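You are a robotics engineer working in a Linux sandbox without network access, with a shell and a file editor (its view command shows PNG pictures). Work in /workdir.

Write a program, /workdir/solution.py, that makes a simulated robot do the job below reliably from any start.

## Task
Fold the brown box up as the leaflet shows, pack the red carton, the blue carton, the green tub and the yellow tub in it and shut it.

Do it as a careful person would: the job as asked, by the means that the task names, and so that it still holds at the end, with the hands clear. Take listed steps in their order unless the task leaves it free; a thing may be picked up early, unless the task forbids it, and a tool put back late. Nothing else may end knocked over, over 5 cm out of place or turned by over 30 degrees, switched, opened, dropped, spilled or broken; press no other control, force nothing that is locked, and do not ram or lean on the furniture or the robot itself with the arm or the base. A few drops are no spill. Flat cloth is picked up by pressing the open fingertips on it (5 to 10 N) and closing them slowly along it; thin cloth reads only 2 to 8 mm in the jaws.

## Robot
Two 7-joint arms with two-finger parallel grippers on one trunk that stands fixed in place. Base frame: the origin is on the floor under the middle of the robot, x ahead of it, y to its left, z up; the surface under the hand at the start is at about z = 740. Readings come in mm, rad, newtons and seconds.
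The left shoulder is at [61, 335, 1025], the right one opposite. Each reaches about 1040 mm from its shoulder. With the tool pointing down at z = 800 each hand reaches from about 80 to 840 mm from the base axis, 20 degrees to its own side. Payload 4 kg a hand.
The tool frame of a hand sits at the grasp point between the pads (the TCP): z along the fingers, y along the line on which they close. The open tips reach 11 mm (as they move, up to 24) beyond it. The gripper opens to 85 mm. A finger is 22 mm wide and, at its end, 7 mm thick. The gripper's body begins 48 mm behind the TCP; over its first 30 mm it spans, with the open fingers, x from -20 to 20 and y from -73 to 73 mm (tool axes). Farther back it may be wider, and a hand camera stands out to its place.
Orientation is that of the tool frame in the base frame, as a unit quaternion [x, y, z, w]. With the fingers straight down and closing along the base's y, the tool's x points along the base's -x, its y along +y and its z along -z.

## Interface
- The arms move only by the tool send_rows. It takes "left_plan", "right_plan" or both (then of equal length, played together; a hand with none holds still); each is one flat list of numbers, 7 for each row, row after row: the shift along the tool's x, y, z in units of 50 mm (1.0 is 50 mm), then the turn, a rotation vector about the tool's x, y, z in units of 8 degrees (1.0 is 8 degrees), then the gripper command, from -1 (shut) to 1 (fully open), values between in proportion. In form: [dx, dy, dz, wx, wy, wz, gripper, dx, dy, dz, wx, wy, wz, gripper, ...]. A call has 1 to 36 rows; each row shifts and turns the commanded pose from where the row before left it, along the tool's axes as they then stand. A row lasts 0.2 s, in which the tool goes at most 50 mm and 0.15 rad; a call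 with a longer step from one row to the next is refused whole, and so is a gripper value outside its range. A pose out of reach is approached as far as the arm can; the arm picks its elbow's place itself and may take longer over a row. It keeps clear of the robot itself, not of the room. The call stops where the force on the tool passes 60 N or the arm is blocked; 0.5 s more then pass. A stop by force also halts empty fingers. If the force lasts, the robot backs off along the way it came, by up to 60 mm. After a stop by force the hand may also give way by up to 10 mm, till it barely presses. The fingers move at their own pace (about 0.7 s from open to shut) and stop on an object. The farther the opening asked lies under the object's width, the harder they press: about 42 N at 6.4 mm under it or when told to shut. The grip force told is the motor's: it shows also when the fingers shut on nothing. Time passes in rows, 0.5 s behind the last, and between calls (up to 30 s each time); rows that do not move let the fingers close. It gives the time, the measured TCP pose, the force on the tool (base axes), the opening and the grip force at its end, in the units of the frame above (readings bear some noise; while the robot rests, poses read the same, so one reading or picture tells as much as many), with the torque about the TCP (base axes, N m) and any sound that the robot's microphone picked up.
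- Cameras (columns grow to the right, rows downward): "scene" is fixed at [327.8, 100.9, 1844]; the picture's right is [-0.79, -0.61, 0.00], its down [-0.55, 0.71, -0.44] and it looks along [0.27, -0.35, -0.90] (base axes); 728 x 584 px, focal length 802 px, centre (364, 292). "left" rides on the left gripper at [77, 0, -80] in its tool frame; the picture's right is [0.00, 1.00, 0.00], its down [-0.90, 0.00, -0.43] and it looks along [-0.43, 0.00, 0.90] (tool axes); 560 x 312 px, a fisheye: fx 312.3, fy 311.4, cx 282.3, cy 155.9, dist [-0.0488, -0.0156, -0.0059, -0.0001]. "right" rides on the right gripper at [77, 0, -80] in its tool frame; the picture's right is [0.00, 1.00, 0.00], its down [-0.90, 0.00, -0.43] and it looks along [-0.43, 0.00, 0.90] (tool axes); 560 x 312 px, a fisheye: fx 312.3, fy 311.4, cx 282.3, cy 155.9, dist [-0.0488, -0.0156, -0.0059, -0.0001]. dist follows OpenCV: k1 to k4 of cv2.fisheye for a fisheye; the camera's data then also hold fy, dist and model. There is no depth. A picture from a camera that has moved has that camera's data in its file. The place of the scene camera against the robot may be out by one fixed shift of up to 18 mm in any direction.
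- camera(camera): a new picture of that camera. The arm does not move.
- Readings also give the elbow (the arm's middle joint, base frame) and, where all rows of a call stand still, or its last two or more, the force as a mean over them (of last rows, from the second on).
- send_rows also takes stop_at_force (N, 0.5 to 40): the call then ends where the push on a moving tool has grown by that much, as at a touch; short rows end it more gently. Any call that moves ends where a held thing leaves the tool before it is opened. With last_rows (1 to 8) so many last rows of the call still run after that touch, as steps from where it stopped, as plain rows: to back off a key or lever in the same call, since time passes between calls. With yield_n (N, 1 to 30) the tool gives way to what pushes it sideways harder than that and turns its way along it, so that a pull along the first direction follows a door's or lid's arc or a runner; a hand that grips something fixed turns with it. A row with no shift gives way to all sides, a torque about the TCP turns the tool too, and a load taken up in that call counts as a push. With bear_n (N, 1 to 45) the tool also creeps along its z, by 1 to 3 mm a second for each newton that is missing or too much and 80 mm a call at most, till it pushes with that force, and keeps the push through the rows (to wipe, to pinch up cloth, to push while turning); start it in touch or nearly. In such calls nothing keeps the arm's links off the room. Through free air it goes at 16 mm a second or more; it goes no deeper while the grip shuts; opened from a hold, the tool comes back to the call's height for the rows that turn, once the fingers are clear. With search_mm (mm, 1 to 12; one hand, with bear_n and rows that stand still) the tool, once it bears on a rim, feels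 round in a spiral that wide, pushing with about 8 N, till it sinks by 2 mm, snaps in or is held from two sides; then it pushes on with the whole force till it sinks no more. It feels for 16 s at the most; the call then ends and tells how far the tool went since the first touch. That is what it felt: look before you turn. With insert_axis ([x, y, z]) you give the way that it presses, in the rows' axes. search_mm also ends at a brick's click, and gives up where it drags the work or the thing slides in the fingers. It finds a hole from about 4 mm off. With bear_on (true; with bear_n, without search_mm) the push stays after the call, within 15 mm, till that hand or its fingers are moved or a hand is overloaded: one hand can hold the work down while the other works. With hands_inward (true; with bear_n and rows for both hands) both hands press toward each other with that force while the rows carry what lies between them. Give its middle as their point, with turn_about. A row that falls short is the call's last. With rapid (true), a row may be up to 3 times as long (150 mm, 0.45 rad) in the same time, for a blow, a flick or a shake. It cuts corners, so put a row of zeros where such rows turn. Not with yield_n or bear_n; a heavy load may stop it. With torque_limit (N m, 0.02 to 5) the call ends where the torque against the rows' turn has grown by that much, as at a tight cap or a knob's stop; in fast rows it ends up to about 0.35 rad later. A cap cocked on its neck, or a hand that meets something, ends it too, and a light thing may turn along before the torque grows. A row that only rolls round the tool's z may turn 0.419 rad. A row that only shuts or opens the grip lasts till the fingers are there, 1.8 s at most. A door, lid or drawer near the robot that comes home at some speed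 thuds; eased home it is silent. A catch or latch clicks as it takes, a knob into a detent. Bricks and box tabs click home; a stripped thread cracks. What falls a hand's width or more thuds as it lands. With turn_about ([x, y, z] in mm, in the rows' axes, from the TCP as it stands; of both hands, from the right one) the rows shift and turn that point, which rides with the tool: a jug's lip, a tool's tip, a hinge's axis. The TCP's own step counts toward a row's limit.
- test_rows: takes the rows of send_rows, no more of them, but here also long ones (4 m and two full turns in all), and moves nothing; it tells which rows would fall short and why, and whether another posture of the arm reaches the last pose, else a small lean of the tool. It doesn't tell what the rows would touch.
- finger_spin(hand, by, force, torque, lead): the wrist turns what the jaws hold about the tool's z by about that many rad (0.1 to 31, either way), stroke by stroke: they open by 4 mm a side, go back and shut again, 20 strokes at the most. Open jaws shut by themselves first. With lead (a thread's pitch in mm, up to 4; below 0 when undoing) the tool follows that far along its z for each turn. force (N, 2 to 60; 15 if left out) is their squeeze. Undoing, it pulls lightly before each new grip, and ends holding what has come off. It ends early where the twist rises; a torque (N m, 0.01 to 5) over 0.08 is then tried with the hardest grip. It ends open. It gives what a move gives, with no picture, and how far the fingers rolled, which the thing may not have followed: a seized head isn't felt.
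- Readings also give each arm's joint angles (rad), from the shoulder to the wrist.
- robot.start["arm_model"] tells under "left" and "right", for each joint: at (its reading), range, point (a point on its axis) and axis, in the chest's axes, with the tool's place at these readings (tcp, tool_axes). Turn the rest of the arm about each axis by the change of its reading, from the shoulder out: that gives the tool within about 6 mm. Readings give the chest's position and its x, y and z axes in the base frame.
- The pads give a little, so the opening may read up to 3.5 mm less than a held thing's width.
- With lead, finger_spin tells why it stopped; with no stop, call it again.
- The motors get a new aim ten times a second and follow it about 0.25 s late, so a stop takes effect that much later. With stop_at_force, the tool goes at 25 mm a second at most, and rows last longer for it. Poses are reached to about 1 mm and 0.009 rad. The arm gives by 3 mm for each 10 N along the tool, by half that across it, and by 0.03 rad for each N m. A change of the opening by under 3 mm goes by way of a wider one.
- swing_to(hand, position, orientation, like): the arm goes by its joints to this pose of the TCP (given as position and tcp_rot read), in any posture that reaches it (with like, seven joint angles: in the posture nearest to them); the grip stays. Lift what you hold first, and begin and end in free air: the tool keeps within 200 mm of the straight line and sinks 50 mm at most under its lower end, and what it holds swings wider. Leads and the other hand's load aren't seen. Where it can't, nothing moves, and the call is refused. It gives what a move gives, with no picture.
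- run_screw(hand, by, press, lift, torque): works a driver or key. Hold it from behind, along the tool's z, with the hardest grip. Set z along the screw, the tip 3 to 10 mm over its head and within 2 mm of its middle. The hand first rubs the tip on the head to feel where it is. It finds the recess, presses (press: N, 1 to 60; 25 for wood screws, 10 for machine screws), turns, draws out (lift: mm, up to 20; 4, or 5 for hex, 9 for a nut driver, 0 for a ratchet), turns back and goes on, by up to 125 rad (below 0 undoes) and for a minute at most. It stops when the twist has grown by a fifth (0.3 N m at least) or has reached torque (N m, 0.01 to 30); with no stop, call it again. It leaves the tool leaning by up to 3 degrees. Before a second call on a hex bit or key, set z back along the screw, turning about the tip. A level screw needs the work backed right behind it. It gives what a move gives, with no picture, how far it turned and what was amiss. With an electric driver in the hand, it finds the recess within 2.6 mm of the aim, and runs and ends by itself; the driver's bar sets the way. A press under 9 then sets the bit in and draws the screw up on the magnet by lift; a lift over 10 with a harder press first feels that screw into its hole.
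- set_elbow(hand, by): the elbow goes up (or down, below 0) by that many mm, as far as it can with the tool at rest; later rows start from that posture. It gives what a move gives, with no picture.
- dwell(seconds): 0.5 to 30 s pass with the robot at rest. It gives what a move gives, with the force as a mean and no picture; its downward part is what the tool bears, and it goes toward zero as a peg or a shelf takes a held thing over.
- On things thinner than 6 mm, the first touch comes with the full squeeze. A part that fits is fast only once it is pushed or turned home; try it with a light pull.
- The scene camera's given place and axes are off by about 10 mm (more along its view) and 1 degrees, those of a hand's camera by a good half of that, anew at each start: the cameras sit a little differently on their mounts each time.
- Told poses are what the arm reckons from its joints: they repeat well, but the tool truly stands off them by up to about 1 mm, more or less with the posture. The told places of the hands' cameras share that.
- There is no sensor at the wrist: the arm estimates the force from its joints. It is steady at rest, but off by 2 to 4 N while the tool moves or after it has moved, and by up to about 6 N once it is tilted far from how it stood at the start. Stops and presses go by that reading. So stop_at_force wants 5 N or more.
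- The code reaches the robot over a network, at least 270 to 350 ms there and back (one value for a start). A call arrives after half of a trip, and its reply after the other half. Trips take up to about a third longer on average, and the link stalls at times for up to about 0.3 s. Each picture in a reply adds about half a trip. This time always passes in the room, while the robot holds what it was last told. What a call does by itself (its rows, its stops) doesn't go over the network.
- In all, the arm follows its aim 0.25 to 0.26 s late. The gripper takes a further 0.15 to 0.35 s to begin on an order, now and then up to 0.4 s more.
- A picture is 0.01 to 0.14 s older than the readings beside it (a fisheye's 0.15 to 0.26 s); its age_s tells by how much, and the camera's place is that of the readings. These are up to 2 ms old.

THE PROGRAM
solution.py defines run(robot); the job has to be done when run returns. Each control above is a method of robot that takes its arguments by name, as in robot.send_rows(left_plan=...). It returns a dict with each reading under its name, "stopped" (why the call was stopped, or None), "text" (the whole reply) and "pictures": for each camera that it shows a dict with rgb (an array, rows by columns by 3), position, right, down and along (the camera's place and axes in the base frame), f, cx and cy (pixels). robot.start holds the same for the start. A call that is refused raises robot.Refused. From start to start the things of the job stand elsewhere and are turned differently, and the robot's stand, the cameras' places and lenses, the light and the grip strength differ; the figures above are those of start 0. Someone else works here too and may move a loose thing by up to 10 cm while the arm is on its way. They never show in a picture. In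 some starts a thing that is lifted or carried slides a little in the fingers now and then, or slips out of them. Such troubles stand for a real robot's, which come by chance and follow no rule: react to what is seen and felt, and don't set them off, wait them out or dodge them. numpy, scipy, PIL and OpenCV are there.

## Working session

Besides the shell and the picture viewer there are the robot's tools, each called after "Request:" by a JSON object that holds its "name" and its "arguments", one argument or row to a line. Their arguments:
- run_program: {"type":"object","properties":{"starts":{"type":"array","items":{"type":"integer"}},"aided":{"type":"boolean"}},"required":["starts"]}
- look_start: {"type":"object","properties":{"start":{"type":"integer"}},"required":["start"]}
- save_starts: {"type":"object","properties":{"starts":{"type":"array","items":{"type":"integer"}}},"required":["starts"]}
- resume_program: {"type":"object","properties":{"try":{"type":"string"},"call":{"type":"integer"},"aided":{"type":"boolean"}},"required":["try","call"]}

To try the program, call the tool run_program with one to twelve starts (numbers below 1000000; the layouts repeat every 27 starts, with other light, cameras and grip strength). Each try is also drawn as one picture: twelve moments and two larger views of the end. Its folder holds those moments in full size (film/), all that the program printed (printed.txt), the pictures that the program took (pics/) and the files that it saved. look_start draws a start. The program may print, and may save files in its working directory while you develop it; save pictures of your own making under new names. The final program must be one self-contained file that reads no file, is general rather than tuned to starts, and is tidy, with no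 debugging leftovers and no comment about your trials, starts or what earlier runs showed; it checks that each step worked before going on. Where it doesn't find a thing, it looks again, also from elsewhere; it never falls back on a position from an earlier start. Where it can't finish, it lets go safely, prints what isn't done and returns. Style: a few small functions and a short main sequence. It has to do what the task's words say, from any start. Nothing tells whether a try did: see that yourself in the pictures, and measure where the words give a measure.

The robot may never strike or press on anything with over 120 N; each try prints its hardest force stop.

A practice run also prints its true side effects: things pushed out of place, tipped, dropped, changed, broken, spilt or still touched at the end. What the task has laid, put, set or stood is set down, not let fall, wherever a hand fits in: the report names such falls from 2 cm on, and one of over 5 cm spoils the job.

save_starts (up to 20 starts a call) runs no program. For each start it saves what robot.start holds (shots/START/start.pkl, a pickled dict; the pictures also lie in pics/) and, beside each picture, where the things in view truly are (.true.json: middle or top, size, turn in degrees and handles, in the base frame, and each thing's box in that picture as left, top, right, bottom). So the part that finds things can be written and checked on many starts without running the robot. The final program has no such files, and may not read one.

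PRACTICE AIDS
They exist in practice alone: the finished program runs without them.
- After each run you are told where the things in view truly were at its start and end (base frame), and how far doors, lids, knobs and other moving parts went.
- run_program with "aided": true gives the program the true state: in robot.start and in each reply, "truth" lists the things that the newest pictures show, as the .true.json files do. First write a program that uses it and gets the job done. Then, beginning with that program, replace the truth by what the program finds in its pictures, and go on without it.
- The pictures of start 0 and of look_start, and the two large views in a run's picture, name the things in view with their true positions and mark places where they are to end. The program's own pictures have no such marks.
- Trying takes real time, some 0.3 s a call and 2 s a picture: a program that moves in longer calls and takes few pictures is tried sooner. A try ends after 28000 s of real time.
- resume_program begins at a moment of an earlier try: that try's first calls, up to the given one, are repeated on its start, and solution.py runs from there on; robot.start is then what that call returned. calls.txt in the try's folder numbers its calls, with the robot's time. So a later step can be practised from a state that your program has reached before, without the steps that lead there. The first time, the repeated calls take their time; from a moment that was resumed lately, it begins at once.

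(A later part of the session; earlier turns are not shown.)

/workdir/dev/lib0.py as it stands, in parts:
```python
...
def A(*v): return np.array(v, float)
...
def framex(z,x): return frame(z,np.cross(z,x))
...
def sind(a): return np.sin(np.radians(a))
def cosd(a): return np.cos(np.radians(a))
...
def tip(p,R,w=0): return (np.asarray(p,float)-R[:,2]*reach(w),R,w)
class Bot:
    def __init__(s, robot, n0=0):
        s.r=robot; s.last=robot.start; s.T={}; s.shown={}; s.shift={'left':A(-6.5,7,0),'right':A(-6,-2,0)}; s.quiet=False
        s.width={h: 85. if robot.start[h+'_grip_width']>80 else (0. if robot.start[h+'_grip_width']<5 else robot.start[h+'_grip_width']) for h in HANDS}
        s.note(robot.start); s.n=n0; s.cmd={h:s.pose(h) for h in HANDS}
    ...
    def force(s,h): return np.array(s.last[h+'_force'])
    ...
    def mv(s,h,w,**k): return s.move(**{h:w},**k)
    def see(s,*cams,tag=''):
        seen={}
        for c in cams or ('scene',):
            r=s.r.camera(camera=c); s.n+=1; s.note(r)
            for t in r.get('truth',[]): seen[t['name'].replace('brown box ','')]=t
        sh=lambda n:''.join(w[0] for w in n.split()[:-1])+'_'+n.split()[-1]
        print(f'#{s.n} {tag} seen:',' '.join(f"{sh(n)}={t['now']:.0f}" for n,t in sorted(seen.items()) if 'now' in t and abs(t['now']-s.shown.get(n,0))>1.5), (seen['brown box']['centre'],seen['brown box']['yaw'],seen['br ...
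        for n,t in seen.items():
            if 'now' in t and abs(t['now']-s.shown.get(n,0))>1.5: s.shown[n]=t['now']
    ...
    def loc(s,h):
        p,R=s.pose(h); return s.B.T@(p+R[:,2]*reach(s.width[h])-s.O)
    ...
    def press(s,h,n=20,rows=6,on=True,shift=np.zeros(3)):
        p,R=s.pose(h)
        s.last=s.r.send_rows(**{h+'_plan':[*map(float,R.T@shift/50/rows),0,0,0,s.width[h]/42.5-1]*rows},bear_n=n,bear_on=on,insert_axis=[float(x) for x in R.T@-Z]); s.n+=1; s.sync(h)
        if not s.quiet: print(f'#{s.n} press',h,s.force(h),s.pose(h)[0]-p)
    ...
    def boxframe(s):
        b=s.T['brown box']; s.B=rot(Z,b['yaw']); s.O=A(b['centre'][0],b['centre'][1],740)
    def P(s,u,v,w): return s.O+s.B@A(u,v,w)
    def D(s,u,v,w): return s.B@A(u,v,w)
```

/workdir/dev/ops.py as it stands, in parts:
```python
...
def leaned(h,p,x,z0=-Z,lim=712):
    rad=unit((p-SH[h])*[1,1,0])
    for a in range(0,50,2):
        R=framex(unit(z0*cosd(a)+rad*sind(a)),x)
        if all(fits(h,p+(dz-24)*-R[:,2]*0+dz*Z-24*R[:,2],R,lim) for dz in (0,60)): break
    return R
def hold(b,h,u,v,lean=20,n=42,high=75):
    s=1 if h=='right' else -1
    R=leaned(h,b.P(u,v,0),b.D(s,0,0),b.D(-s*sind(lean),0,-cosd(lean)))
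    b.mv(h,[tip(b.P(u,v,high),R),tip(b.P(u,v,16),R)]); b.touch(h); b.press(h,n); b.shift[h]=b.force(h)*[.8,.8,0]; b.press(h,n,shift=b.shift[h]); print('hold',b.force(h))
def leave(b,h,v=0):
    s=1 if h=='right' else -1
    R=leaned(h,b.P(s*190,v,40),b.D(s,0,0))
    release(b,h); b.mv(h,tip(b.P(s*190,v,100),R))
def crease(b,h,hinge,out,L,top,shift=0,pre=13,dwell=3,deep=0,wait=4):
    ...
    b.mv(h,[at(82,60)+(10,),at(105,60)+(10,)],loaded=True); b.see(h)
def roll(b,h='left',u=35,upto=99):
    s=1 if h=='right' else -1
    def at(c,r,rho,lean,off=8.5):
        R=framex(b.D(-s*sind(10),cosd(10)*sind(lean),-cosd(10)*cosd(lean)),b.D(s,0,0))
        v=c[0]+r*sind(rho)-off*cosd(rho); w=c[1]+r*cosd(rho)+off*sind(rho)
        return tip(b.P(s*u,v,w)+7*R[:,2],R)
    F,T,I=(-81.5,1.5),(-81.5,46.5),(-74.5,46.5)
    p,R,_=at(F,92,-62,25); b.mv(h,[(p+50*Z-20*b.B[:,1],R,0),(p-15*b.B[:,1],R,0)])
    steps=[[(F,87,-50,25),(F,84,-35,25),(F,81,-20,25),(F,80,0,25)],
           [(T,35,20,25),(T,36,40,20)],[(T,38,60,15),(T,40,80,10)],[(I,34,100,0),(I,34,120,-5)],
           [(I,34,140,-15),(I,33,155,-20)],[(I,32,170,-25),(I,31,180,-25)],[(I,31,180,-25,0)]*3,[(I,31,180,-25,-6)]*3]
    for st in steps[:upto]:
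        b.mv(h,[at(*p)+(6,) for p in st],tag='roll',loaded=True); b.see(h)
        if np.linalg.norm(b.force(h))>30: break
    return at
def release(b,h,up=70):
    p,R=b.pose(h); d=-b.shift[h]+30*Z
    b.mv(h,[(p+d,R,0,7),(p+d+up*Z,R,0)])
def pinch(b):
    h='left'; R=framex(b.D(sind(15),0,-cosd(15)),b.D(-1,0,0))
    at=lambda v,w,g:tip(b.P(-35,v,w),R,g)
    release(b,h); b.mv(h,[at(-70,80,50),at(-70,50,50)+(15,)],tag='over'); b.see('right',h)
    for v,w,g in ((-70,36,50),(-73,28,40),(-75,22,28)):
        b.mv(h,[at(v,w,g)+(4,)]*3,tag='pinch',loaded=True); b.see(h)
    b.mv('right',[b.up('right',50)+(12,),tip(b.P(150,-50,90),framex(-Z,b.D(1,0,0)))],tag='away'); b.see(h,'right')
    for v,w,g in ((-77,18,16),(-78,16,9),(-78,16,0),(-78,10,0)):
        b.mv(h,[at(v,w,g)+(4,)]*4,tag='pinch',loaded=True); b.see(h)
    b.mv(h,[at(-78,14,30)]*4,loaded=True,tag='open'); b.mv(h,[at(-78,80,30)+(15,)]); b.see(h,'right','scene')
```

Request:
{"name": "resume_program", "arguments": {
  "try": "012_start0",
  "call": 23,
  "aided": true
}}

```text
start 0: the program ran to its end; ended at 241 s after 76 calls; force stops 0; side effects: ox box is still touched; ox box inner is still touched; picture: runs/029_start0/film.png
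truly, at the start (base frame, mm): brown box middle [587.0, -235.0, 741.0], turned -82.0 degrees; red carton middle [726.0, 82.0, 756.0], turned -54.0 degrees; brown box inside top [589.0, -235.0, 743.0], turned -82.0 degrees; blue carton middle [640.0, -41.0, 756.0], turned 77.0 degrees; green tub middle [454.0, -489.0, 756.0], turned 27.0 degrees; yellow tub middle [631.0, -500.0, 756.0], turned 78.0 degrees; brown box right front ear middle [499.0, -368.0, 741.0], turned to -0.0 degrees (shut 90.0, open 0.0); brown box right side middle [605.0, -353.0, 741.0], turned to 0.0 degrees (shut 90.0, open 0.0); pivot pin middle [707.0, 462.0, 749.0], turned -90.0 degrees; brown box front wall middle [484.0, -250.0, 741.0], turned to -0.0 degrees (shut 90.0, open 0.0); brown box wall top middle [458.0, -254.0, 741.0], turned to -0.0 degrees (shut 90.0, open 0.0); brown box inner wall middle [433.0, -258.0, 741.0], turned to 0.0 degrees (shut 90.0, open 0.0); ball knob middle [715.0, 392.0, 754.0], turned -90.0 degrees; brown box right back ear middle [707.0, -337.0, 741.0], turned to 0.0 degrees (shut 90.0, open 0.0); red lever middle [775.0, 517.0, 756.0], turned -93.0 degrees; brown box back wall middle [690.0, -220.0, 741.0], turned to -0.0 degrees (shut 90.0, open 0.0)
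truly, at the end (base frame, mm): brown box middle [516.0, -196.0, 741.0], turned -82.0 degrees; red carton middle [660.0, -641.0, 756.0], turned -90.0 degrees; brown box inside top [517.0, -196.0, 743.0], turned -82.0 degrees; blue carton middle [532.0, -621.0, 756.0], turned 0.0 degrees; green tub middle [454.0, -489.0, 756.0], turned 27.0 degrees; yellow tub middle [631.0, -500.0, 756.0], turned 78.0 degrees; brown box inner wall middle [449.0, -205.0, 765.0], turned to 61.8 degrees (shut 90.0, open 0.0); brown box wall top middle [437.0, -207.0, 786.0], turned to 96.6 degrees (shut 90.0, open 0.0); brown box right back ear middle [606.0, -255.0, 763.0], turned to 83.9 degrees (shut 90.0, open 0.0); brown box front wall middle [434.0, -207.0, 764.0], turned to 88.6 degrees (shut 90.0, open 0.0); brown box back wall middle [619.0, -182.0, 741.0], turned to 0.3 degrees (shut 90.0, open 0.0); brown box left side middle [503.0, -101.0, 764.0], turned to 90.6 degrees (shut 90.0, open 0.0); brown box right side middle [529.0, -291.0, 764.0], turned to 90.7 degrees (shut 90.0, open 0.0); brown box left back ear middle [585.0, -115.0, 764.0], turned to 86.7 degrees (shut 90.0, open 0.0); brown box lid middle [717.0, -168.0, 742.0], turned to -0.2 degrees (shut 90.0, open 0.0); brown box right lid wing middle [735.0, -276.0, 742.0], turned to 0.1 degrees (shut 90.0, open 0.0)
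truly, parts that move: brown box right front ear turns from 90 (shut) to 0 (open) degrees: -0 at the start, -78.9 to 154 on the way, 89.5 at the end; brown box right side turns from 90 (shut) to 0 (open) degrees: 0 at the start, 0 to 161.4 on the way, 90.7 at the end; brown box front wall turns from 90 (shut) to 0 (open) degrees: -0 at the start, -0 to 90.9 on the way, 88.6 at the end; brown box wall top turns from 90 (shut) to 0 (open) degrees: -0 at the start, -0 to 98.3 on the way, 96.6 at the end; brown box inner wall turns from 90 (shut) to 0 (open) degrees: 0 at the start, 0 to 61.8 on the way, 61.8 at the end; brown box right back ear turns from 90 (shut) to 0 (open) degrees: 0 at the start, -78.9 to 154.7 on the way, 83.9 at the end; brown box back wall turns from 90 (shut) to 0 (open) degrees: -0 at the start, -0 to 0.3 on the way, 0.3 at the end; brown box left side turns from 90 (shut) to 0 (open) degrees: -0.2 at the start, -0.2 to 161.2 on the way, 90.6 at the end
Fr[-7 -2 31] 
#50  seen: rb_ear=-79 rf_ear=-79 r_side=161 ([523.0, -192.0, 741.0], -85.0, 0)
#52  seen: rb_ear=-44 rf_ear=-44 r_side=95 ([523.0, -192.0, 741.0], -85.0, 0)
#53 t=148.0 ear Fl[ 1  1 42] | r e[ 1.   0.6 -0.7] 0d w21 Fr[0 1 1] 
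#54  seen: rb_ear=155 r_side=90 ([523.0, -192.0, 741.0], -85.0, 0)
#56  seen: rb_ear=84 ([523.0, -192.0, 741.0], -85.0, 0)
#57 t=159.0 ear Fl[ 1  0 43] | r e[-0.8  0.8  0.3] 0d w24 Fr[0 1 0] 
#58  seen: rf_ear=154 ([523.0, -192.0, 741.0], -85.0, 0)
#60  seen: rf_ear=84 ([523.0, -192.0, 741.0], -85.0, 0)
hold [ 1.2  1.6 39.9]
#67  seen:  ([523.0, -191.0, 741.0], -85.0, 0)
#68 t=187.2 ear | l e[0.7 0.1 0.5] 0d w21 Fl[ 1 -1  1] Fr[-3 -4 42] 
#69  seen: lb_ear=160 l_side=87 ([520.0, -197.0, 741.0], -85.0, 0)
#71  seen: lb_ear=87 ([520.0, -197.0, 741.0], -85.0, 0)
#72 t=198.9 ear | l e[-0.4  0.5 -0.1] 1d w24 Fl[ 2 -2  2] Fr[-3 -4 42] 
#73  seen: lf_ear=162 l_side=91 ([521.0, -197.0, 741.0], -85.0, 0)
#75  seen: lf_ear=87 ([521.0, -196.0, 741.0], -85.0, 0)
#76  seen:  ([521.0, -196.0, 741.0], -85.0, 0)
#78 t=214.4 up | l e[-1.6  6.  -3. ] 1d w0 Fl[-3  9  2] Fr[-2 -4 41] 
#79  seen: f_wall=87 i_wall=4 lf_ear=89 rf_ear=89 r_side=88 w_top=6 ([521.0, -198.0, 741.0], -84.0, 0)
#81  seen: f_wall=43 i_wall=1 lf_ear=87 rf_ear=84 w_top=1 ([521.0, -198.0, 741.0], -84.0, 0)
#83 t=224.5 roll | l e[ 1.1 -0.2 -0.5] 0d w0 Fl[-1  1  1] Fr[-2 -4 42] 
#84  seen: f_wall=90 i_wall=3 lf_ear=90 rf_ear=90 w_top=4 ([521.0, -198.0, 741.0], -84.0, 0)
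#85 t=227.1 roll | l e[-2.1 -0.7 -0.2] 0d w0 Fl[-5  0  3] Fr[-2 -4 41] 
#86  seen: i_wall=12 lf_ear=98 rf_ear=98 w_top=30 ([521.0, -198.0, 741.0], -84.0, 0)
#87 t=229.5 roll | l e[ 1.  -0.9  2.5] 0d w0 Fl[-1  0  6] Fr[-1 -4 41] 
#88  seen: w_top=70 ([521.0, -198.0, 741.0], -84.0, 0)
#89 t=232.0 roll | l e[2.7 0.  4.1] 1d w0 Fl[0 0 8] Fr[-1 -4 41] 
#90  seen: i_wall=16 lf_ear=94 rf_ear=94 r_side=91 w_top=98 ([521.0, -198.0, 741.0], -84.0, 0)
#91 t=234.2 roll | l e[5.4 1.  3.5] 1d w0 Fl[ 4 -2  5] Fr[-1 -4 42] 
#92  seen: i_wall=49 ([521.0, -198.0, 741.0], -84.0, 0)
#93 t=236.1 roll | l e[12.2  1.9  5.5] 1d w0 Fl[11  0  8] Fr[-1 -4 42] 
#94  seen: f_wall=89 i_wall=61 lf_ear=90 rf_ear=90 ([521.0, -197.0, 741.0], -84.0, 0)
#95 t=238.2 roll | l e[17.7  2.6  5.6] 2d w0 Fl[18 -3  6] Fr[-4 -2 43] 
#96  seen:  ([519.0, -197.0, 741.0], -83.0, 0)
#97 t=240.1 roll | l e[19.9  2.9  5.7] 2d w0 Fl[22 -4  4] Fr[-6 -1 44] 
#98  seen: w_top=97 ([516.0, -196.0, 741.0], -82.0, 0)
#99  seen:  ([516.0, -196.0, 741.0], -82.0, 0)
```

```bash
cd /workdir/dev; python - <<'E'
s=open('ops.py').read()
i=s.index('def roll('); j=s.index('def release')
s=s[:i]+'''def roll(b,h='left',u=35,ends=()):
    s=1 if h=='right' else -1
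    def at(v,w,lean):
        R=framex(b.D(-s*sind(10),cosd(10)*sind(lean),-cosd(10)*cosd(lean)),b.D(s,0,0))
        return tip(b.P(s*u,v,w)+7*R[:,2],R)
    def arc(c,r,rho,lean,off=8.5): return at(c[0]+r*sind(rho)-off*cosd(rho),c[1]+r*cosd(rho)+off*sind(rho),lean)
    F,T,I=(-81.5,1.5),(-81.5,46.5),(-74.5,46.5)
    p,R,_=arc(F,92,-62,25)
    steps=[(F,87,-50,25),(F,84,-35,25),(F,81,-20,25),(F,80,0,25),(T,35,20,25),(T,36,40,20),(T,38,60,15),(T,40,80,10),(I,34,100,0),(I,35,120,-5),(I,36,140,-15)]
    b.mv(h,[(p+50*Z-20*b.B[:,1],R,0),(p-15*b.B[:,1],R,0)]+[arc(*p)+(8,) for p in steps],tag='roll'); b.see(h)
    for st in ends:
        b.mv(h,[at(*st)+(5,)]*2,tag=f'end {st}',loaded=True); b.shown={}; b.see(h)
        if np.linalg.norm(b.force(h))>35: break
    return at
'''+s[j:]
open('ops.py','w').write(s)
s=open('lib0.py').read()
s=s.replace("if 'now' in t and abs(t['now']-s.shown.get(n,0))>1.5), (seen","if 'now' in t and abs(t['now']-s.shown.get(n,0))>1.5 and (not s.only or any(k in n for k in s.only))), (seen").replace("s.quiet=False","s.quiet=False; s.only=()")
open('lib0.py','w').write(s)
E
cat > e10.py <<'E'
def run(robot):
    b=Bot(robot,81); b.quiet=True; b.only=('wall',)
    b.see('left'); b.boxframe()
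    at=roll(b,ends=[(-55,22,-20),(-65,24,-25),(-73,27,-25),(-80,29,-25),(-86,29,-25),(-84,20,-25),(-80,12,-25),(-60,14,-25),(-45,20,-25)])
    b.mv('left',at(-40,90,0)); b.shown={}; b.only=(); b.see('left','scene')
E
cat lib0.py ops.py e10.py > ../solution.py; sed -n 79,84p ../runs/029_start0/calls.txt
```

```text
79 214.8 s camera
80 217.3 s send_rows
81 217.6 s camera
82 219.9 s send_rows
83 224.5 s send_rows
84 224.9 s camera
```

Request:
{"name": "resume_program", "arguments": {
  "try": "029_start0",
  "call": 81,
  "aided": true
}}

```text
start 0: the program ran to its end; ended at 247 s after 24 calls; force stops 0; side effects: ox box is still touched; picture: runs/030_start0/film.png
truly, at the start (base frame, mm): brown box middle [587.0, -235.0, 741.0], turned -82.0 degrees; red carton middle [726.0, 82.0, 756.0], turned -54.0 degrees; brown box inside top [589.0, -235.0, 743.0], turned -82.0 degrees; blue carton middle [640.0, -41.0, 756.0], turned 77.0 degrees; green tub middle [454.0, -489.0, 756.0], turned 27.0 degrees; yellow tub middle [631.0, -500.0, 756.0], turned 78.0 degrees; brown box right front ear middle [499.0, -368.0, 741.0], turned to -0.0 degrees (shut 90.0, open 0.0); brown box right side middle [605.0, -353.0, 741.0], turned to 0.0 degrees (shut 90.0, open 0.0); pivot pin middle [707.0, 462.0, 749.0], turned -90.0 degrees; brown box front wall middle [484.0, -250.0, 741.0], turned to -0.0 degrees (shut 90.0, open 0.0); brown box wall top middle [458.0, -254.0, 741.0], turned to -0.0 degrees (shut 90.0, open 0.0); brown box inner wall middle [433.0, -258.0, 741.0], turned to 0.0 degrees (shut 90.0, open 0.0); ball knob middle [715.0, 392.0, 754.0], turned -90.0 degrees; brown box right back ear middle [707.0, -337.0, 741.0], turned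 to 0.0 degrees (shut 90.0, open 0.0); red lever middle [775.0, 517.0, 756.0], turned -93.0 degrees; brown box back wall middle [690.0, -220.0, 741.0], turned to -0.0 degrees (shut 90.0, open 0.0)
truly, at the end (base frame, mm): brown box middle [514.0, -197.0, 741.0], turned -81.0 degrees; red carton middle [660.0, -641.0, 756.0], turned -90.0 degrees; brown box inside top [515.0, -197.0, 743.0], turned -81.0 degrees; blue carton middle [532.0, -621.0, 756.0], turned 0.0 degrees; green tub middle [454.0, -489.0, 756.0], turned 27.0 degrees; yellow tub middle [631.0, -500.0, 756.0], turned 78.0 degrees; brown box right back ear middle [605.0, -255.0, 763.0], turned to 83.9 degrees (shut 90.0, open 0.0); brown box back wall middle [617.0, -181.0, 741.0], turned to 0.3 degrees (shut 90.0, open 0.0); brown box right side middle [529.0, -292.0, 764.0], turned to 90.6 degrees (shut 90.0, open 0.0); brown box inner wall middle [425.0, -211.0, 797.0], turned to 34.4 degrees (shut 90.0, open 0.0); brown box left front ear middle [425.0, -143.0, 764.0], turned to 87.8 degrees (shut 90.0, open 0.0); brown box left side middle [499.0, -102.0, 764.0], turned to 90.6 degrees (shut 90.0, open 0.0); brown box wall top middle [406.0, -214.0, 780.0], turned to 56.7 degrees (shut 90.0, open 0.0); brown box left back ear middle [581.0, -115.0, 764.0], turned to 86.7 degrees (shut 90.0, open 0.0); brown box front wall middle [419.0, -212.0, 759.0], turned to 51.1 degrees (shut 90.0, open 0.0); brown box right front ear middle [446.0, -276.0, 764.0], turned to 87.8 degrees (shut 90.0, open 0.0)
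truly, parts that move: brown box right front ear turns from 90 (shut) to 0 (open) degrees: -0 at the start, -78.9 to 154 on the way, 87.8 at the end; brown box right side turns from 90 (shut) to 0 (open) degrees: 0 at the start, 0 to 161.4 on the way, 90.6 at the end; brown box front wall turns from 90 (shut) to 0 (open) degrees: -0 at the start, -0 to 90.7 on the way, 51.1 at the end; brown box wall top turns from 90 (shut) to 0 (open) degrees: -0 at the start, -0 to 98.4 on the way, 56.7 at the end; brown box inner wall turns from 90 (shut) to 0 (open) degrees: 0 at the start, 0 to 61.2 on the way, 34.4 at the end; brown box right back ear turns from 90 (shut) to 0 (open) degrees: 0 at the start, -78.9 to 154.7 on the way, 83.9 at the end; brown box back wall turns from 90 (shut) to 0 (open) degrees: -0 at the start, -0 to 0.3 on the way, 0.3 at the end; brown box left side turns from 90 (shut) to 0 (open) degrees: -0.2 at the start, -0.2 to 161.2 on the way, 90.6 at the end
#82  seen: f_wall=43 ([521.0, -198.0, 741.0], -84.0, 0)
#83 t=225.8 roll | l e[4.5 0.5 6.4] 1d w0 Fl[ 2 -1  6] Fr[-2 -4 41] 
#84  seen: f_wall=91 i_wall=32 w_top=98 ([521.0, -198.0, 741.0], -84.0, 0)
#85 t=227.9 end (-55, 22, -20) | l e[6.3 1.9 2.7] 1d w0 Fl[ 5 -1  3] Fr[-2 -4 42] 
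#86  seen: f_wall=90 i_wall=49 w_top=98 ([521.0, -198.0, 741.0], -84.0, 0)
#87 t=229.8 end (-65, 24, -25) | l e[8.7 3.3 2.2] 1d w0 Fl[8 0 2] Fr[-2 -4 42] 
#88  seen: f_wall=89 i_wall=61 w_top=97 ([521.0, -198.0, 741.0], -84.0, 0)
#89 t=231.7 end (-73, 27, -25) | l e[14.6  4.3  1.6] 2d w0 Fl[16 -1  0] Fr[-3 -4 44] 
#90  seen: f_wall=89 i_wall=61 w_top=97 ([520.0, -198.0, 741.0], -84.0, 0)
#91 t=233.6 end (-80, 29, -25) | l e[16.4  4.6  1.8] 2d w0 Fl[18 -2  0] Fr[-5 -2 45] 
#92  seen: f_wall=89 i_wall=61 w_top=97 ([517.0, -197.0, 741.0], -82.0, 0)
#93 t=235.5 end (-86, 29, -25) | l e[18.1  4.2  2.9] 2d w0 Fl[19 -2  0] Fr[-7 -1 44] 
#94  seen: f_wall=89 i_wall=61 w_top=97 ([514.0, -197.0, 741.0], -81.0, 0)
#95 t=237.4 end (-84, 20, -25) | l e[15.7  3.8 11.7] 2d w0 Fl[13  3 14] Fr[-7 -1 43] 
#96  seen: f_wall=89 i_wall=61 w_top=97 ([514.0, -197.0, 741.0], -81.0, 0)
#97 t=239.3 end (-80, 12, -25) | l e[14.1  2.5 14. ] 1d w0 Fl[11  3 16] Fr[-7  0 43] 
#98  seen: f_wall=89 i_wall=61 w_top=97 ([513.0, -197.0, 741.0], -81.0, 0)
#99 t=241.8 end (-60, 14, -25) | l e[1.7 0.7 1.6] 0d w0 Fl[3 0 4] Fr[-7  0 43] 
#100  seen: f_wall=88 i_wall=58 w_top=97 ([513.0, -197.0, 741.0], -81.0, 0)
#101 t=244.2 end (-45, 20, -25) | l e[1.4 0.6 0.5] 0d w0 Fl[ 2 -1  2] Fr[-7  0 43] 
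#102  seen: f_wall=86 i_wall=49 w_top=84 ([514.0, -197.0, 741.0], -81.0, 0)
#105  seen: f_wall=51 i_wall=34 lb_ear=87 lf_ear=88 l_side=91 rb_ear=84 rf_ear=88 r_side=91 w_top=57 ([514.0, -197.0, 741.0], -81.0, 0)
```

```bash
cd /workdir; python - <<'E'
import cv2,glob,numpy as np
fs=sorted(glob.glob('runs/030_start0/pics/*left.png')); print([f[-13:] for f in fs])
ims=[cv2.resize(np.clip(cv2.imread(f)[20:260,120:440]*2.0,0,255).astype(np.uint8),None,fx=2.6,fy=2.6,interpolation=cv2.INTER_CUBIC) for f in [fs[-9],fs[-7],fs[-3],fs[-1]]]
cv2.imwrite('v/a.png',np.vstack([np.hstack(ims[:2]),np.hstack(ims[2:])]))
E
```

```text
['/110_left.png', '/111_left.png', '/114_left.png', '/116_left.png', '/118_left.png', '/120_left.png', '/122_left.png', '/124_left.png', '/126_left.png', '/129_left.png', '/131_left.png', '/133_left.png', '/135_left.png']
```

View /workdir/v/a.png

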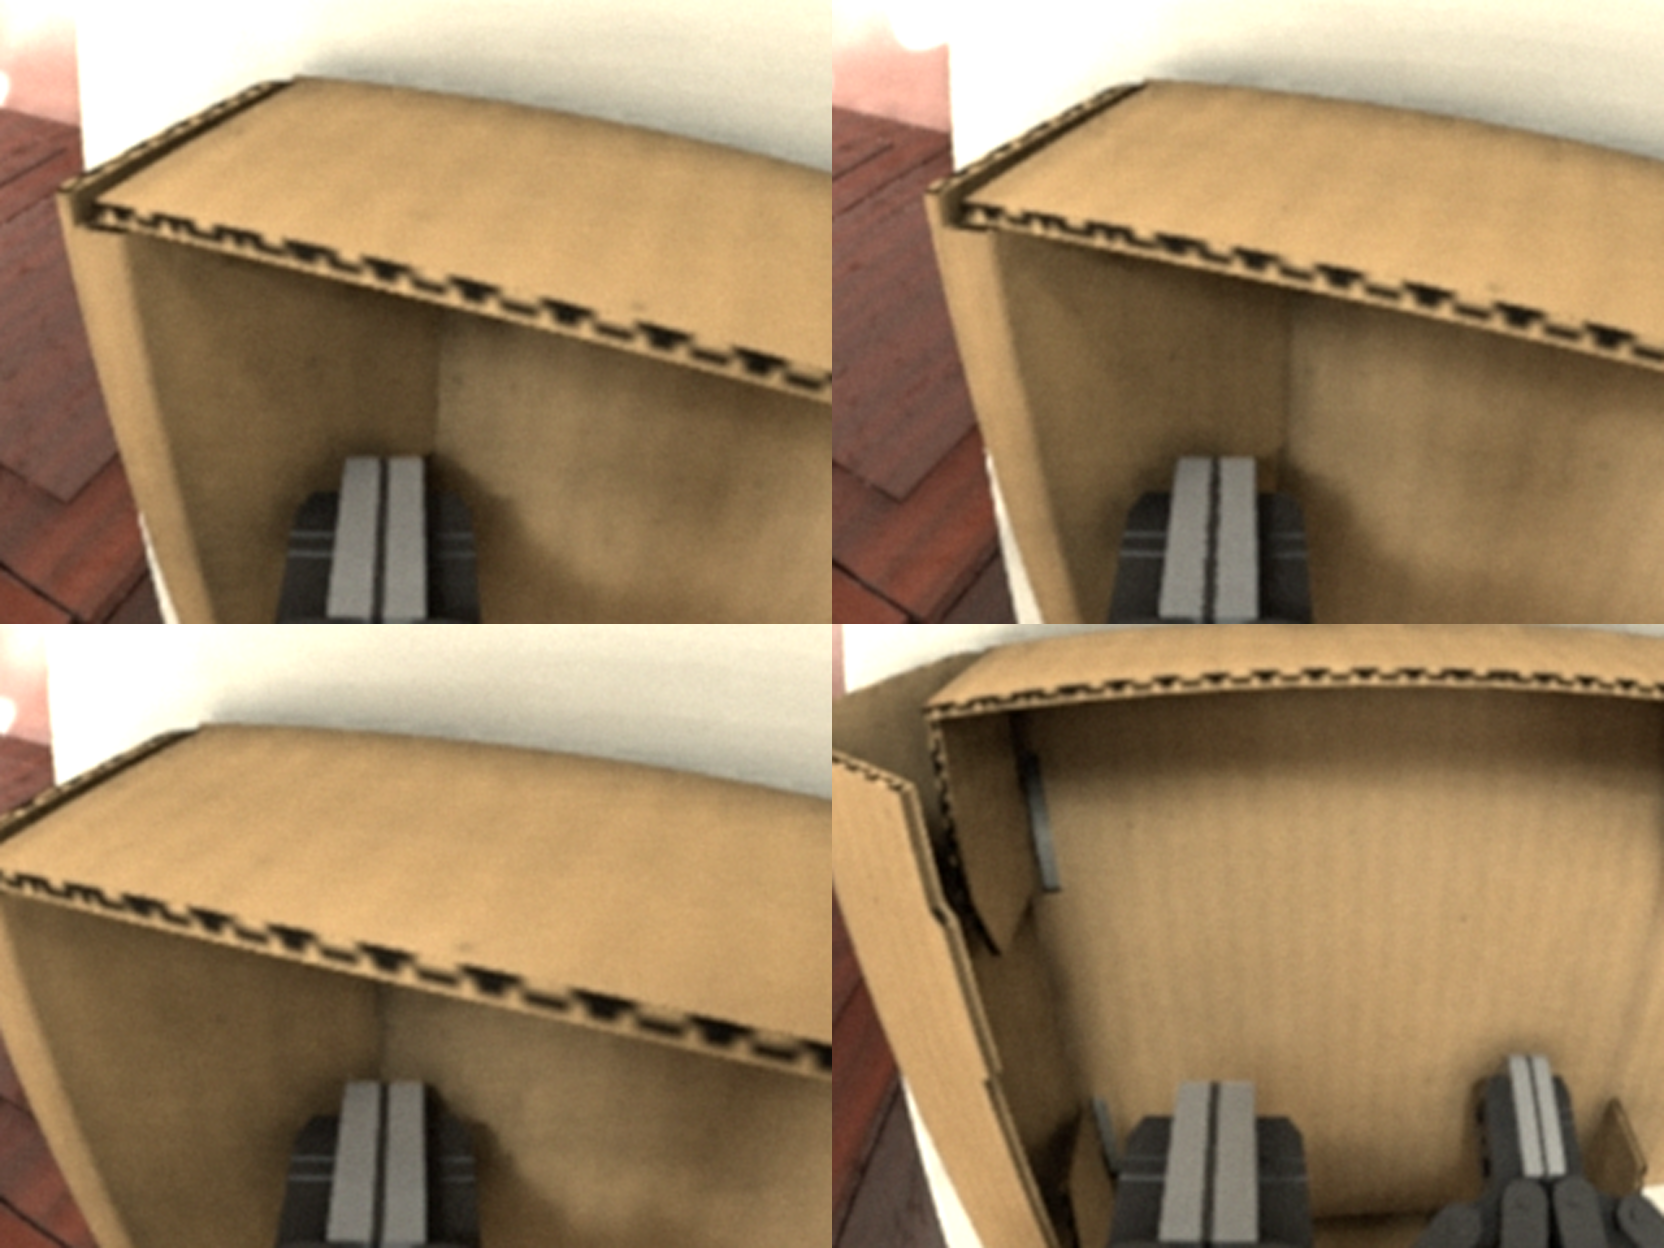

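```bash
cd /workdir/dev; sed -i 's/force(h))>35/force(h))>48/' ops.py; cat > e10.py <<'E'
def run(robot):
    b=Bot(robot,81); b.quiet=True; b.only=('wall',)
    b.see('left'); b.boxframe()
    at=roll(b,u=15,ends=[(-52,14,-20),(-58,9,-25),(-70,14,-25),(-80,17,-25),(-88,18,-25),(-96,18,-25),(-104,18,-25),(-112,18,-25),(-90,12,-25),(-60,14,-25),(-45,20,-25)])
    b.mv('left',at(-40,90,0)); b.shown={}; b.only=(); b.see('left','scene')
E
cat lib0.py ops.py e10.py > ../solution.py
```

```text
(no output)
```

Request:
{"name": "resume_program", "arguments": {
  "try": "029_start0",
  "call": 81,
  "aided": true
}}

```text
start 0: the program ran to its end; ended at 253 s after 28 calls; force stops 0; side effects: ox box is still touched; picture: runs/031_start0/film.png
truly, at the start (base frame, mm): brown box middle [587.0, -235.0, 741.0], turned -82.0 degrees; red carton middle [726.0, 82.0, 756.0], turned -54.0 degrees; brown box inside top [589.0, -235.0, 743.0], turned -82.0 degrees; blue carton middle [640.0, -41.0, 756.0], turned 77.0 degrees; green tub middle [454.0, -489.0, 756.0], turned 27.0 degrees; yellow tub middle [631.0, -500.0, 756.0], turned 78.0 degrees; brown box right front ear middle [499.0, -368.0, 741.0], turned to -0.0 degrees (shut 90.0, open 0.0); brown box right side middle [605.0, -353.0, 741.0], turned to 0.0 degrees (shut 90.0, open 0.0); pivot pin middle [707.0, 462.0, 749.0], turned -90.0 degrees; brown box front wall middle [484.0, -250.0, 741.0], turned to -0.0 degrees (shut 90.0, open 0.0); brown box wall top middle [458.0, -254.0, 741.0], turned to -0.0 degrees (shut 90.0, open 0.0); brown box inner wall middle [433.0, -258.0, 741.0], turned to 0.0 degrees (shut 90.0, open 0.0); ball knob middle [715.0, 392.0, 754.0], turned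 -90.0 degrees; brown box right back ear middle [707.0, -337.0, 741.0], turned to 0.0 degrees (shut 90.0, open 0.0); red lever middle [775.0, 517.0, 756.0], turned -93.0 degrees; brown box back wall middle [690.0, -220.0, 741.0], turned to -0.0 degrees (shut 90.0, open 0.0)
truly, at the end (base frame, mm): brown box middle [509.0, -197.0, 741.0], turned -78.0 degrees; red carton middle [660.0, -641.0, 756.0], turned -90.0 degrees; brown box inside top [510.0, -197.0, 743.0], turned -78.0 degrees; blue carton middle [532.0, -621.0, 756.0], turned 0.0 degrees; green tub middle [454.0, -489.0, 756.0], turned 27.0 degrees; yellow tub middle [631.0, -500.0, 756.0], turned 78.0 degrees; brown box right back ear middle [603.0, -250.0, 763.0], turned to 83.9 degrees (shut 90.0, open 0.0); brown box back wall middle [611.0, -175.0, 741.0], turned to 0.3 degrees (shut 90.0, open 0.0); brown box right side middle [529.0, -292.0, 764.0], turned to 90.6 degrees (shut 90.0, open 0.0); brown box inner wall middle [423.0, -216.0, 793.0], turned to 45.3 degrees (shut 90.0, open 0.0); brown box left back ear middle [572.0, -111.0, 764.0], turned to 86.7 degrees (shut 90.0, open 0.0); brown box wall top middle [403.0, -220.0, 780.0], turned to 56.3 degrees (shut 90.0, open 0.0); brown box left front ear middle [417.0, -148.0, 764.0], turned to 87.8 degrees (shut 90.0, open 0.0); brown box left side middle [488.0, -103.0, 764.0], turned to 90.6 degrees (shut 90.0, open 0.0); brown box front wall middle [415.0, -218.0, 759.0], turned to 51.6 degrees (shut 90.0, open 0.0); brown box right front ear middle [445.0, -280.0, 764.0], turned to 87.8 degrees (shut 90.0, open 0.0)
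truly, parts that move: brown box right front ear turns from 90 (shut) to 0 (open) degrees: -0 at the start, -0 to 93 on the way, 87.8 at the end; brown box right side turns from 90 (shut) to 0 (open) degrees: 0 at the start, 0 to 90.7 on the way, 90.6 at the end; brown box front wall turns from 90 (shut) to 0 (open) degrees: -0 at the start, -0 to 90.7 on the way, 51.6 at the end; brown box wall top turns from 90 (shut) to 0 (open) degrees: -0 at the start, -0 to 98.4 on the way, 56.3 at the end; brown box inner wall turns from 90 (shut) to 0 (open) degrees: 0 at the start, 0 to 81.8 on the way, 45.3 at the end; brown box right back ear turns from 90 (shut) to 0 (open) degrees: 0 at the start, 0 to 84 on the way, 83.9 at the end; brown box back wall turns from 90 (shut) to 0 (open) degrees: -0 at the start, -0 to 0.4 on the way, 0.3 at the end; brown box left front ear turns from 90 (shut) to 0 (open) degrees: 87.4 at the start, 87.4 to 93 on the way, 87.8 at the end
#82  seen: f_wall=43 ([521.0, -198.0, 741.0], -84.0, 0)
#83 t=225.8 roll | l e[4.3 0.3 5.6] 0d w0 Fl[ 2 -1  7] Fr[-2 -4 41] 
#84  seen: f_wall=91 i_wall=33 w_top=98 ([521.0, -198.0, 741.0], -84.0, 0)
#85 t=228.0 end (-52, 14, -20) | l e[4.9 1.1 4.1] 1d w0 Fl[ 3 -2  5] Fr[-2 -4 42] 
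#86  seen: f_wall=91 i_wall=52 w_top=98 ([521.0, -198.0, 741.0], -84.0, 0)
#87 t=229.8 end (-58, 9, -25) | l e[8.3 1.6 6.6] 1d w0 Fl[ 8 -2  8] Fr[-2 -4 42] 
#88  seen: f_wall=90 i_wall=58 w_top=98 ([521.0, -198.0, 741.0], -84.0, 0)
#89 t=231.9 end (-70, 14, -25) | l e[15.9  3.4  2.7] 2d w0 Fl[18 -3  1] Fr[-4 -4 44] 
#90  seen: f_wall=89 i_wall=62 w_top=97 ([519.0, -197.0, 741.0], -84.0, 0)
#91 t=234.0 end (-80, 17, -25) | l e[19.8  4.8  2.5] 2d w0 Fl[22 -2 -1] Fr[-8 -3 45] 
#92  seen: f_wall=89 i_wall=62 w_top=96 ([515.0, -197.0, 741.0], -82.0, 0)
#93 t=235.8 end (-88, 18, -25) | l e[22.3  5.   3.4] 2d w0 Fl[24 -2  0] Fr[-10  -2  44] 
#94  seen: f_wall=89 i_wall=64 w_top=95 ([511.0, -197.0, 741.0], -81.0, 0)
#95 t=237.7 end (-96, 18, -25) | l e[26.1  5.1  3.9] 3d w0 Fl[29 -4 -1] Fr[-14   0  44] 
#96  seen: f_wall=89 i_wall=65 w_top=94 ([508.0, -196.0, 741.0], -80.0, 0)
#97 t=239.6 end (-104, 18, -25) | l e[30.9  4.9  4. ] 4d w0 Fl[31 -2 -1] Fr[-16   0  43] 
#98  seen: f_wall=89 i_wall=67 w_top=93 ([505.0, -197.0, 741.0], -79.0, 0)
#99 t=241.6 end (-112, 18, -25) | l e[34.2  4.5  5.2] 4d w0 Fl[33  0  3] Fr[-19   1  44] 
#100  seen: f_wall=88 i_wall=78 w_top=85 ([503.0, -197.0, 741.0], -78.0, 0)
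#101 t=244.0 end (-90, 12, -25) | l e[12.1  1.7 10.7] 1d w0 Fl[12 -1 11] Fr[-19   1  43] 
#102  seen: f_wall=88 i_wall=82 w_top=83 ([502.0, -197.0, 741.0], -78.0, 0)
#103 t=246.9 end (-60, 14, -25) | l e[1.6 0.5 0.3] 0d w0 Fl[ 1 -1  4] Fr[-18   2  42] 
#104  seen: f_wall=87 i_wall=63 w_top=81 ([503.0, -197.0, 741.0], -78.0, 0)
#105 t=249.2 end (-45, 20, -25) | l e[-3.9 -1.4 -4.2] 1d w0 Fl[-7  0 -2] Fr[-7  4 40] 
#106  seen: f_wall=52 i_wall=45 w_top=56 ([508.0, -197.0, 741.0], -78.0, 0)
#109  seen: f_wall=52 i_wall=45 lb_ear=87 lf_ear=88 l_side=91 rb_ear=84 rf_ear=88 r_side=91 w_top=56 ([509.0, -197.0, 741.0], -78.0, 0)
```

```bash
cd /workdir/dev; python - <<'E'
s=open('ops.py').read()
i=s.index('def pinch(')
s=s[:i]+'''def pinch(b,h='right',u=40,lean=8):
    s=1 if h=='right' else -1
    R=framex(b.D(-s*sind(lean),0,-cosd(lean)),b.D(s,0,0))
    at=lambda v,w,g:(b.P(s*u,v,w)-24*R[:,2],R,g)
    b.mv(h,[at(-76,85,66),at(-76,30,66)+(20,),at(-76,7,66)+(8,)],tag='over'); b.see(h)
    for g in (40,28,16,0):
        b.mv(h,[at(-76,7,g)]*5,tag='pinch',loaded=True); b.shown={}; b.see(h)
    b.mv(h,[at(-77,3,0)+(2,)]*3,tag='down',loaded=True); b.shown={}; b.see(h)
    b.mv(h,[at(-78,7,40)]*5,tag='open',loaded=True); b.shown={}; b.see(h)
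    b.mv(h,[at(-78,80,40)+(20,)]); b.shown={}; b.see(h)
'''
open('ops.py','w').write(s)
E
cat > e10.py <<'E'
def run(robot):
    b=Bot(robot,81); b.quiet=True; b.only=('wall',)
    b.see('left'); b.boxframe()
    at=roll(b,u=45,ends=[(-51,17,-20),(-53,9,-20)])
    b.shift['right']=A(0,0,0); b.press('left',30); print(b.force('left'),b.loc('left'))
    release(b,'right'); b.shown={}; b.see('left'); pinch(b)
    b.shift['left']=A(0,0,0); release(b,'left'); b.shown={}; b.only=(); b.see('left','scene')
E
cat lib0.py ops.py e10.py > ../solution.py
```

```text
(no output)
```

Request:
{"name": "resume_program", "arguments": {
  "try": "029_start0",
  "call": 81,
  "aided": true
}}

```text
start 0: the program ran to its end; ended at 260 s after 29 calls; force stops 0; side effects: none; picture: runs/032_start0/film.png
truly, at the start (base frame, mm): brown box middle [587.0, -235.0, 741.0], turned -82.0 degrees; red carton middle [726.0, 82.0, 756.0], turned -54.0 degrees; brown box inside top [589.0, -235.0, 743.0], turned -82.0 degrees; blue carton middle [640.0, -41.0, 756.0], turned 77.0 degrees; green tub middle [454.0, -489.0, 756.0], turned 27.0 degrees; yellow tub middle [631.0, -500.0, 756.0], turned 78.0 degrees; brown box right front ear middle [499.0, -368.0, 741.0], turned to -0.0 degrees (shut 90.0, open 0.0); brown box right side middle [605.0, -353.0, 741.0], turned to 0.0 degrees (shut 90.0, open 0.0); pivot pin middle [707.0, 462.0, 749.0], turned -90.0 degrees; brown box front wall middle [484.0, -250.0, 741.0], turned to -0.0 degrees (shut 90.0, open 0.0); brown box wall top middle [458.0, -254.0, 741.0], turned to -0.0 degrees (shut 90.0, open 0.0); brown box inner wall middle [433.0, -258.0, 741.0], turned to 0.0 degrees (shut 90.0, open 0.0);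 ball knob middle [715.0, 392.0, 754.0], turned -90.0 degrees; brown box right back ear middle [707.0, -337.0, 741.0], turned to 0.0 degrees (shut 90.0, open 0.0); red lever middle [775.0, 517.0, 756.0], turned -93.0 degrees; brown box back wall middle [690.0, -220.0, 741.0], turned to -0.0 degrees (shut 90.0, open 0.0)
truly, at the end (base frame, mm): brown box middle [520.0, -198.0, 741.0], turned -84.0 degrees; red carton middle [660.0, -641.0, 756.0], turned -90.0 degrees; brown box inside top [522.0, -198.0, 743.0], turned -84.0 degrees; blue carton middle [532.0, -621.0, 756.0], turned 0.0 degrees; green tub middle [454.0, -489.0, 756.0], turned 27.0 degrees; yellow tub middle [631.0, -500.0, 756.0], turned 78.0 degrees; brown box wall top middle [442.0, -207.0, 787.0], turned to 78.3 degrees (shut 90.0, open 0.0); brown box inner wall middle [446.0, -206.0, 766.0], turned to 100.6 degrees (shut 90.0, open 0.0); brown box front wall middle [439.0, -207.0, 764.0], turned to 89.5 degrees (shut 90.0, open 0.0); brown box left side middle [510.0, -103.0, 764.0], turned to 90.7 degrees (shut 90.0, open 0.0); brown box right side middle [530.0, -294.0, 764.0], turned to 90.7 degrees (shut 90.0, open 0.0); brown box left back ear middle [592.0, -119.0, 764.0], turned to 86.7 degrees (shut 90.0, open 0.0); brown box right back ear middle [608.0, -260.0, 764.0], turned to 83.9 degrees (shut 90.0, open 0.0); brown box back wall middle [624.0, -187.0, 741.0], turned to 0.0 degrees (shut 90.0, open 0.0); brown box lid middle [722.0, -177.0, 741.0], turned to -0.0 degrees (shut 90.0, open 0.0); brown box left lid wing middle [713.0, -68.0, 742.0], turned to 0.0 degrees (shut 90.0, open 0.0)
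truly, parts that move: brown box right front ear turns from 90 (shut) to 0 (open) degrees: -0 at the start, -0 to 93 on the way, 89.6 at the end; brown box right side turns from 90 (shut) to 0 (open) degrees: 0 at the start, 0 to 90.7 on the way, 90.7 at the end; brown box front wall turns from 90 (shut) to 0 (open) degrees: -0 at the start, -0 to 90.7 on the way, 89.5 at the end; brown box wall top turns from 90 (shut) to 0 (open) degrees: -0 at the start, -0 to 98.5 on the way, 78.3 at the end; brown box inner wall turns from 90 (shut) to 0 (open) degrees: 0 at the start, 0 to 108.6 on the way, 100.6 at the end; brown box right back ear turns from 90 (shut) to 0 (open) degrees: 0 at the start, 0 to 84 on the way, 83.9 at the end; brown box back wall turns from 90 (shut) to 0 (open) degrees: -0 at the start, -0 to 0.3 on the way, 0 at the end; brown box left front ear turns from 90 (shut) to 0 (open) degrees: 87.4 at the start, 87.4 to 93 on the way, 89.7 at the end
#82  seen: f_wall=43 ([521.0, -198.0, 741.0], -84.0, 0)
#83 t=225.8 roll | l e[3.8 0.4 5. ] 0d w0 Fl[2 0 7] Fr[-2 -4 42] 
#84  seen: f_wall=91 i_wall=34 w_top=98 ([521.0, -198.0, 741.0], -84.0, 0)
#85 t=227.8 end (-51, 17, -20) | l e[5.4 1.2 4.6] 1d w0 Fl[ 2 -1  7] Fr[-2 -4 42] 
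#86  seen: f_wall=91 i_wall=48 w_top=98 ([521.0, -198.0, 741.0], -84.0, 0)
#87 t=229.7 end (-53, 9, -20) | l e[5.5 1.1 4.3] 1d w0 Fl[ 3 -1  6] Fr[-2 -4 42] 
#88  seen: f_wall=90 i_wall=57 w_top=98 ([521.0, -198.0, 741.0], -84.0, 0)
[-0.8  7.5 30.6] [-44.1 -49.3   5.3]
#91  seen: f_wall=90 i_wall=57 w_top=98 ([521.0, -198.0, 741.0], -84.0, 0)
#92 t=237.7 over Fl[-3  7 31] | r e[ 0.2 -0.2 -0.6] 1d w66 Fr[0 1 0] 
#93  seen:  ([521.0, -198.0, 741.0], -84.0, 0)
#94 t=241.4 pinch Fl[-2  6 31] | r e[ 0.4 -0.9 -1. ] 0d w40 Fr[ 0  2 -1] 
#95  seen: f_wall=90 i_wall=57 w_top=98 ([521.0, -198.0, 741.0], -84.0, 0)
#96 t=244.1 pinch Fl[-2  6 30] | r e[ 3.  -0.4  0.3] 1d w28 Fr[3 1 0] 
#97  seen: f_wall=89 i_wall=60 w_top=97 ([521.0, -199.0, 741.0], -84.0, 0)
#98 t=246.9 pinch Fl[-2  6 30] | r e[ 1.1 -1.1  1.1] 1d w20 Fr[1 1 4] 
#99  seen: f_wall=88 i_wall=83 w_top=82 ([521.0, -199.0, 741.0], -84.0, 0)
#100 t=249.7 pinch Fl[-2  6 29] | r e[-2.3 -1.7  1.5] 1d w9 Fr[-4  0  8] 
#101  seen: f_wall=90 i_wall=109 w_top=72 ([522.0, -199.0, 741.0], -84.0, 0)
#102 t=251.9 down Fl[-2  5 28] | r e[-1.3 -1.6  5.5] 0d w9 Fr[-5  0 17] 
#103  seen: f_wall=90 i_wall=108 w_top=72 ([522.0, -199.0, 741.0], -84.0, 0)
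#104 t=254.2 open Fl[-2  6 28] | r e[ 0.5 -0.6 -0.6] 0d w40 Fr[0 2 0] 
#105  seen: f_wall=90 i_wall=101 w_top=77 ([522.0, -199.0, 741.0], -84.0, 0)
#107  seen: f_wall=90 i_wall=101 w_top=78 ([522.0, -199.0, 741.0], -84.0, 0)
#110  seen: f_wall=90 i_wall=101 lb_ear=87 l_side=91 rb_ear=84 rf_ear=90 r_side=91 w_top=78 ([520.0, -198.0, 741.0], -84.0, 0)
```

```bash
cd /workdir/dev; cat >> ops.py <<'E'
def seat(b,h='left',u=-20):
    R=framex(-Z,b.D(1 if h=='right' else -1,0,0))
    b.mv(h,[tip(b.P(u,-77,90),R),tip(b.P(u,-77,56),R)]+[tip(b.P(u,-77,w),R)+(3,) for w in (44,44,44)],tag='seat'); b.see(h)
    b.mv(h,[tip(b.P(u,-77,w),R)+(3,) for w in (30,30,30)],tag='seat',loaded=True); b.see(h); print(b.loc(h))
    b.mv(h,[tip(b.P(u,-77,50),R)+(6,),tip(b.P(u,-77,90),R)],loaded=True); b.see(h)
def slide(b,h,u,v,d):
    R=leaned(h,b.P(u,v,0),b.D(1 if h=='right' else -1,0,0))
    b.mv(h,[tip(b.P(u,v,90),R),tip(b.P(u,v,14),R),tip(b.P(u,v,-6),R)+(4,),tip(b.P(u,v,-6)+d,R)+(8,),tip(b.P(u,v,-6)+d,R),tip(b.P(u,v,10)+d,R)+(5,),tip(b.P(u,v,90)+d,R)],tag='slide')
def lidpath(b,h='right',u=30):
    def at(v,w,lean):
        p=b.P(u,v,w); R=leaned(h,p,b.D(1,0,0),b.D(0,-sind(lean),-cosd(lean))); return tip(p+7*R[:,2],R)
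    def arc(c,r,rho,lean=0,off=12): return at(c[0]-r*sind(rho)+off*cosd(rho),c[1]+r*cosd(rho)+off*sind(rho),lean)
    return at,arc
def lid_up(b,h='right'):
    at,arc=lidpath(b,h)
    def end(a,pre,low): return at(81.5+(199.5-pre)*cosd(a)+9,7+199.5*sind(a)-low,0)
    b.mv(h,[at(305,70,0),at(305,12,0),at(305,7,0)+(3,)]+[end(0,8,0)+(4,)]*2,tag='bite'); b.see(h)
    for aa in ((3,6,10),(15,20,30),(40,50,60),(70,80,90,92)):
        b.mv(h,[end(a,np.interp(a,[0,20,50],[8,6,0]),np.interp(a,[0,10,40,90],[0,0,14,20]))+(14,) for a in aa],tag='lid up',loaded=True); b.see(h)
    b.mv(h,[end(a,0,20)+(25,) for a in (75,60,45)]+[end(40,-25,20),end(40,-25,-50)],loaded=True); b.see(h)
E
cat > e10.py <<'E'
def run(robot):
    b=Bot(robot,110); b.quiet=True
    b.see('scene'); b.boxframe(); seat(b)
    slide(b,'left',0,10,A(-38,28,0)); b.see('left'); b.boxframe()
    hold(b,'left',-35,205); b.see('scene','right'); b.boxframe(); crease(b,'right',(92.5,215),(1,0),36.5,160,dwell=6)
    crease(b,'right',(45,279.5),(0,1),37.5,175,pre=16,dwell=1,deep=6,wait=20)
    leave(b,'left',200); hold(b,'right',35,205); b.see('scene','left'); b.boxframe(); crease(b,'left',(-92.5,215),(-1,0),36.5,160,dwell=6)
    leave(b,'right',200); b.see('scene')
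E
cat lib0.py ops.py e10.py > ../solution.py
```

```text
(no output)
```

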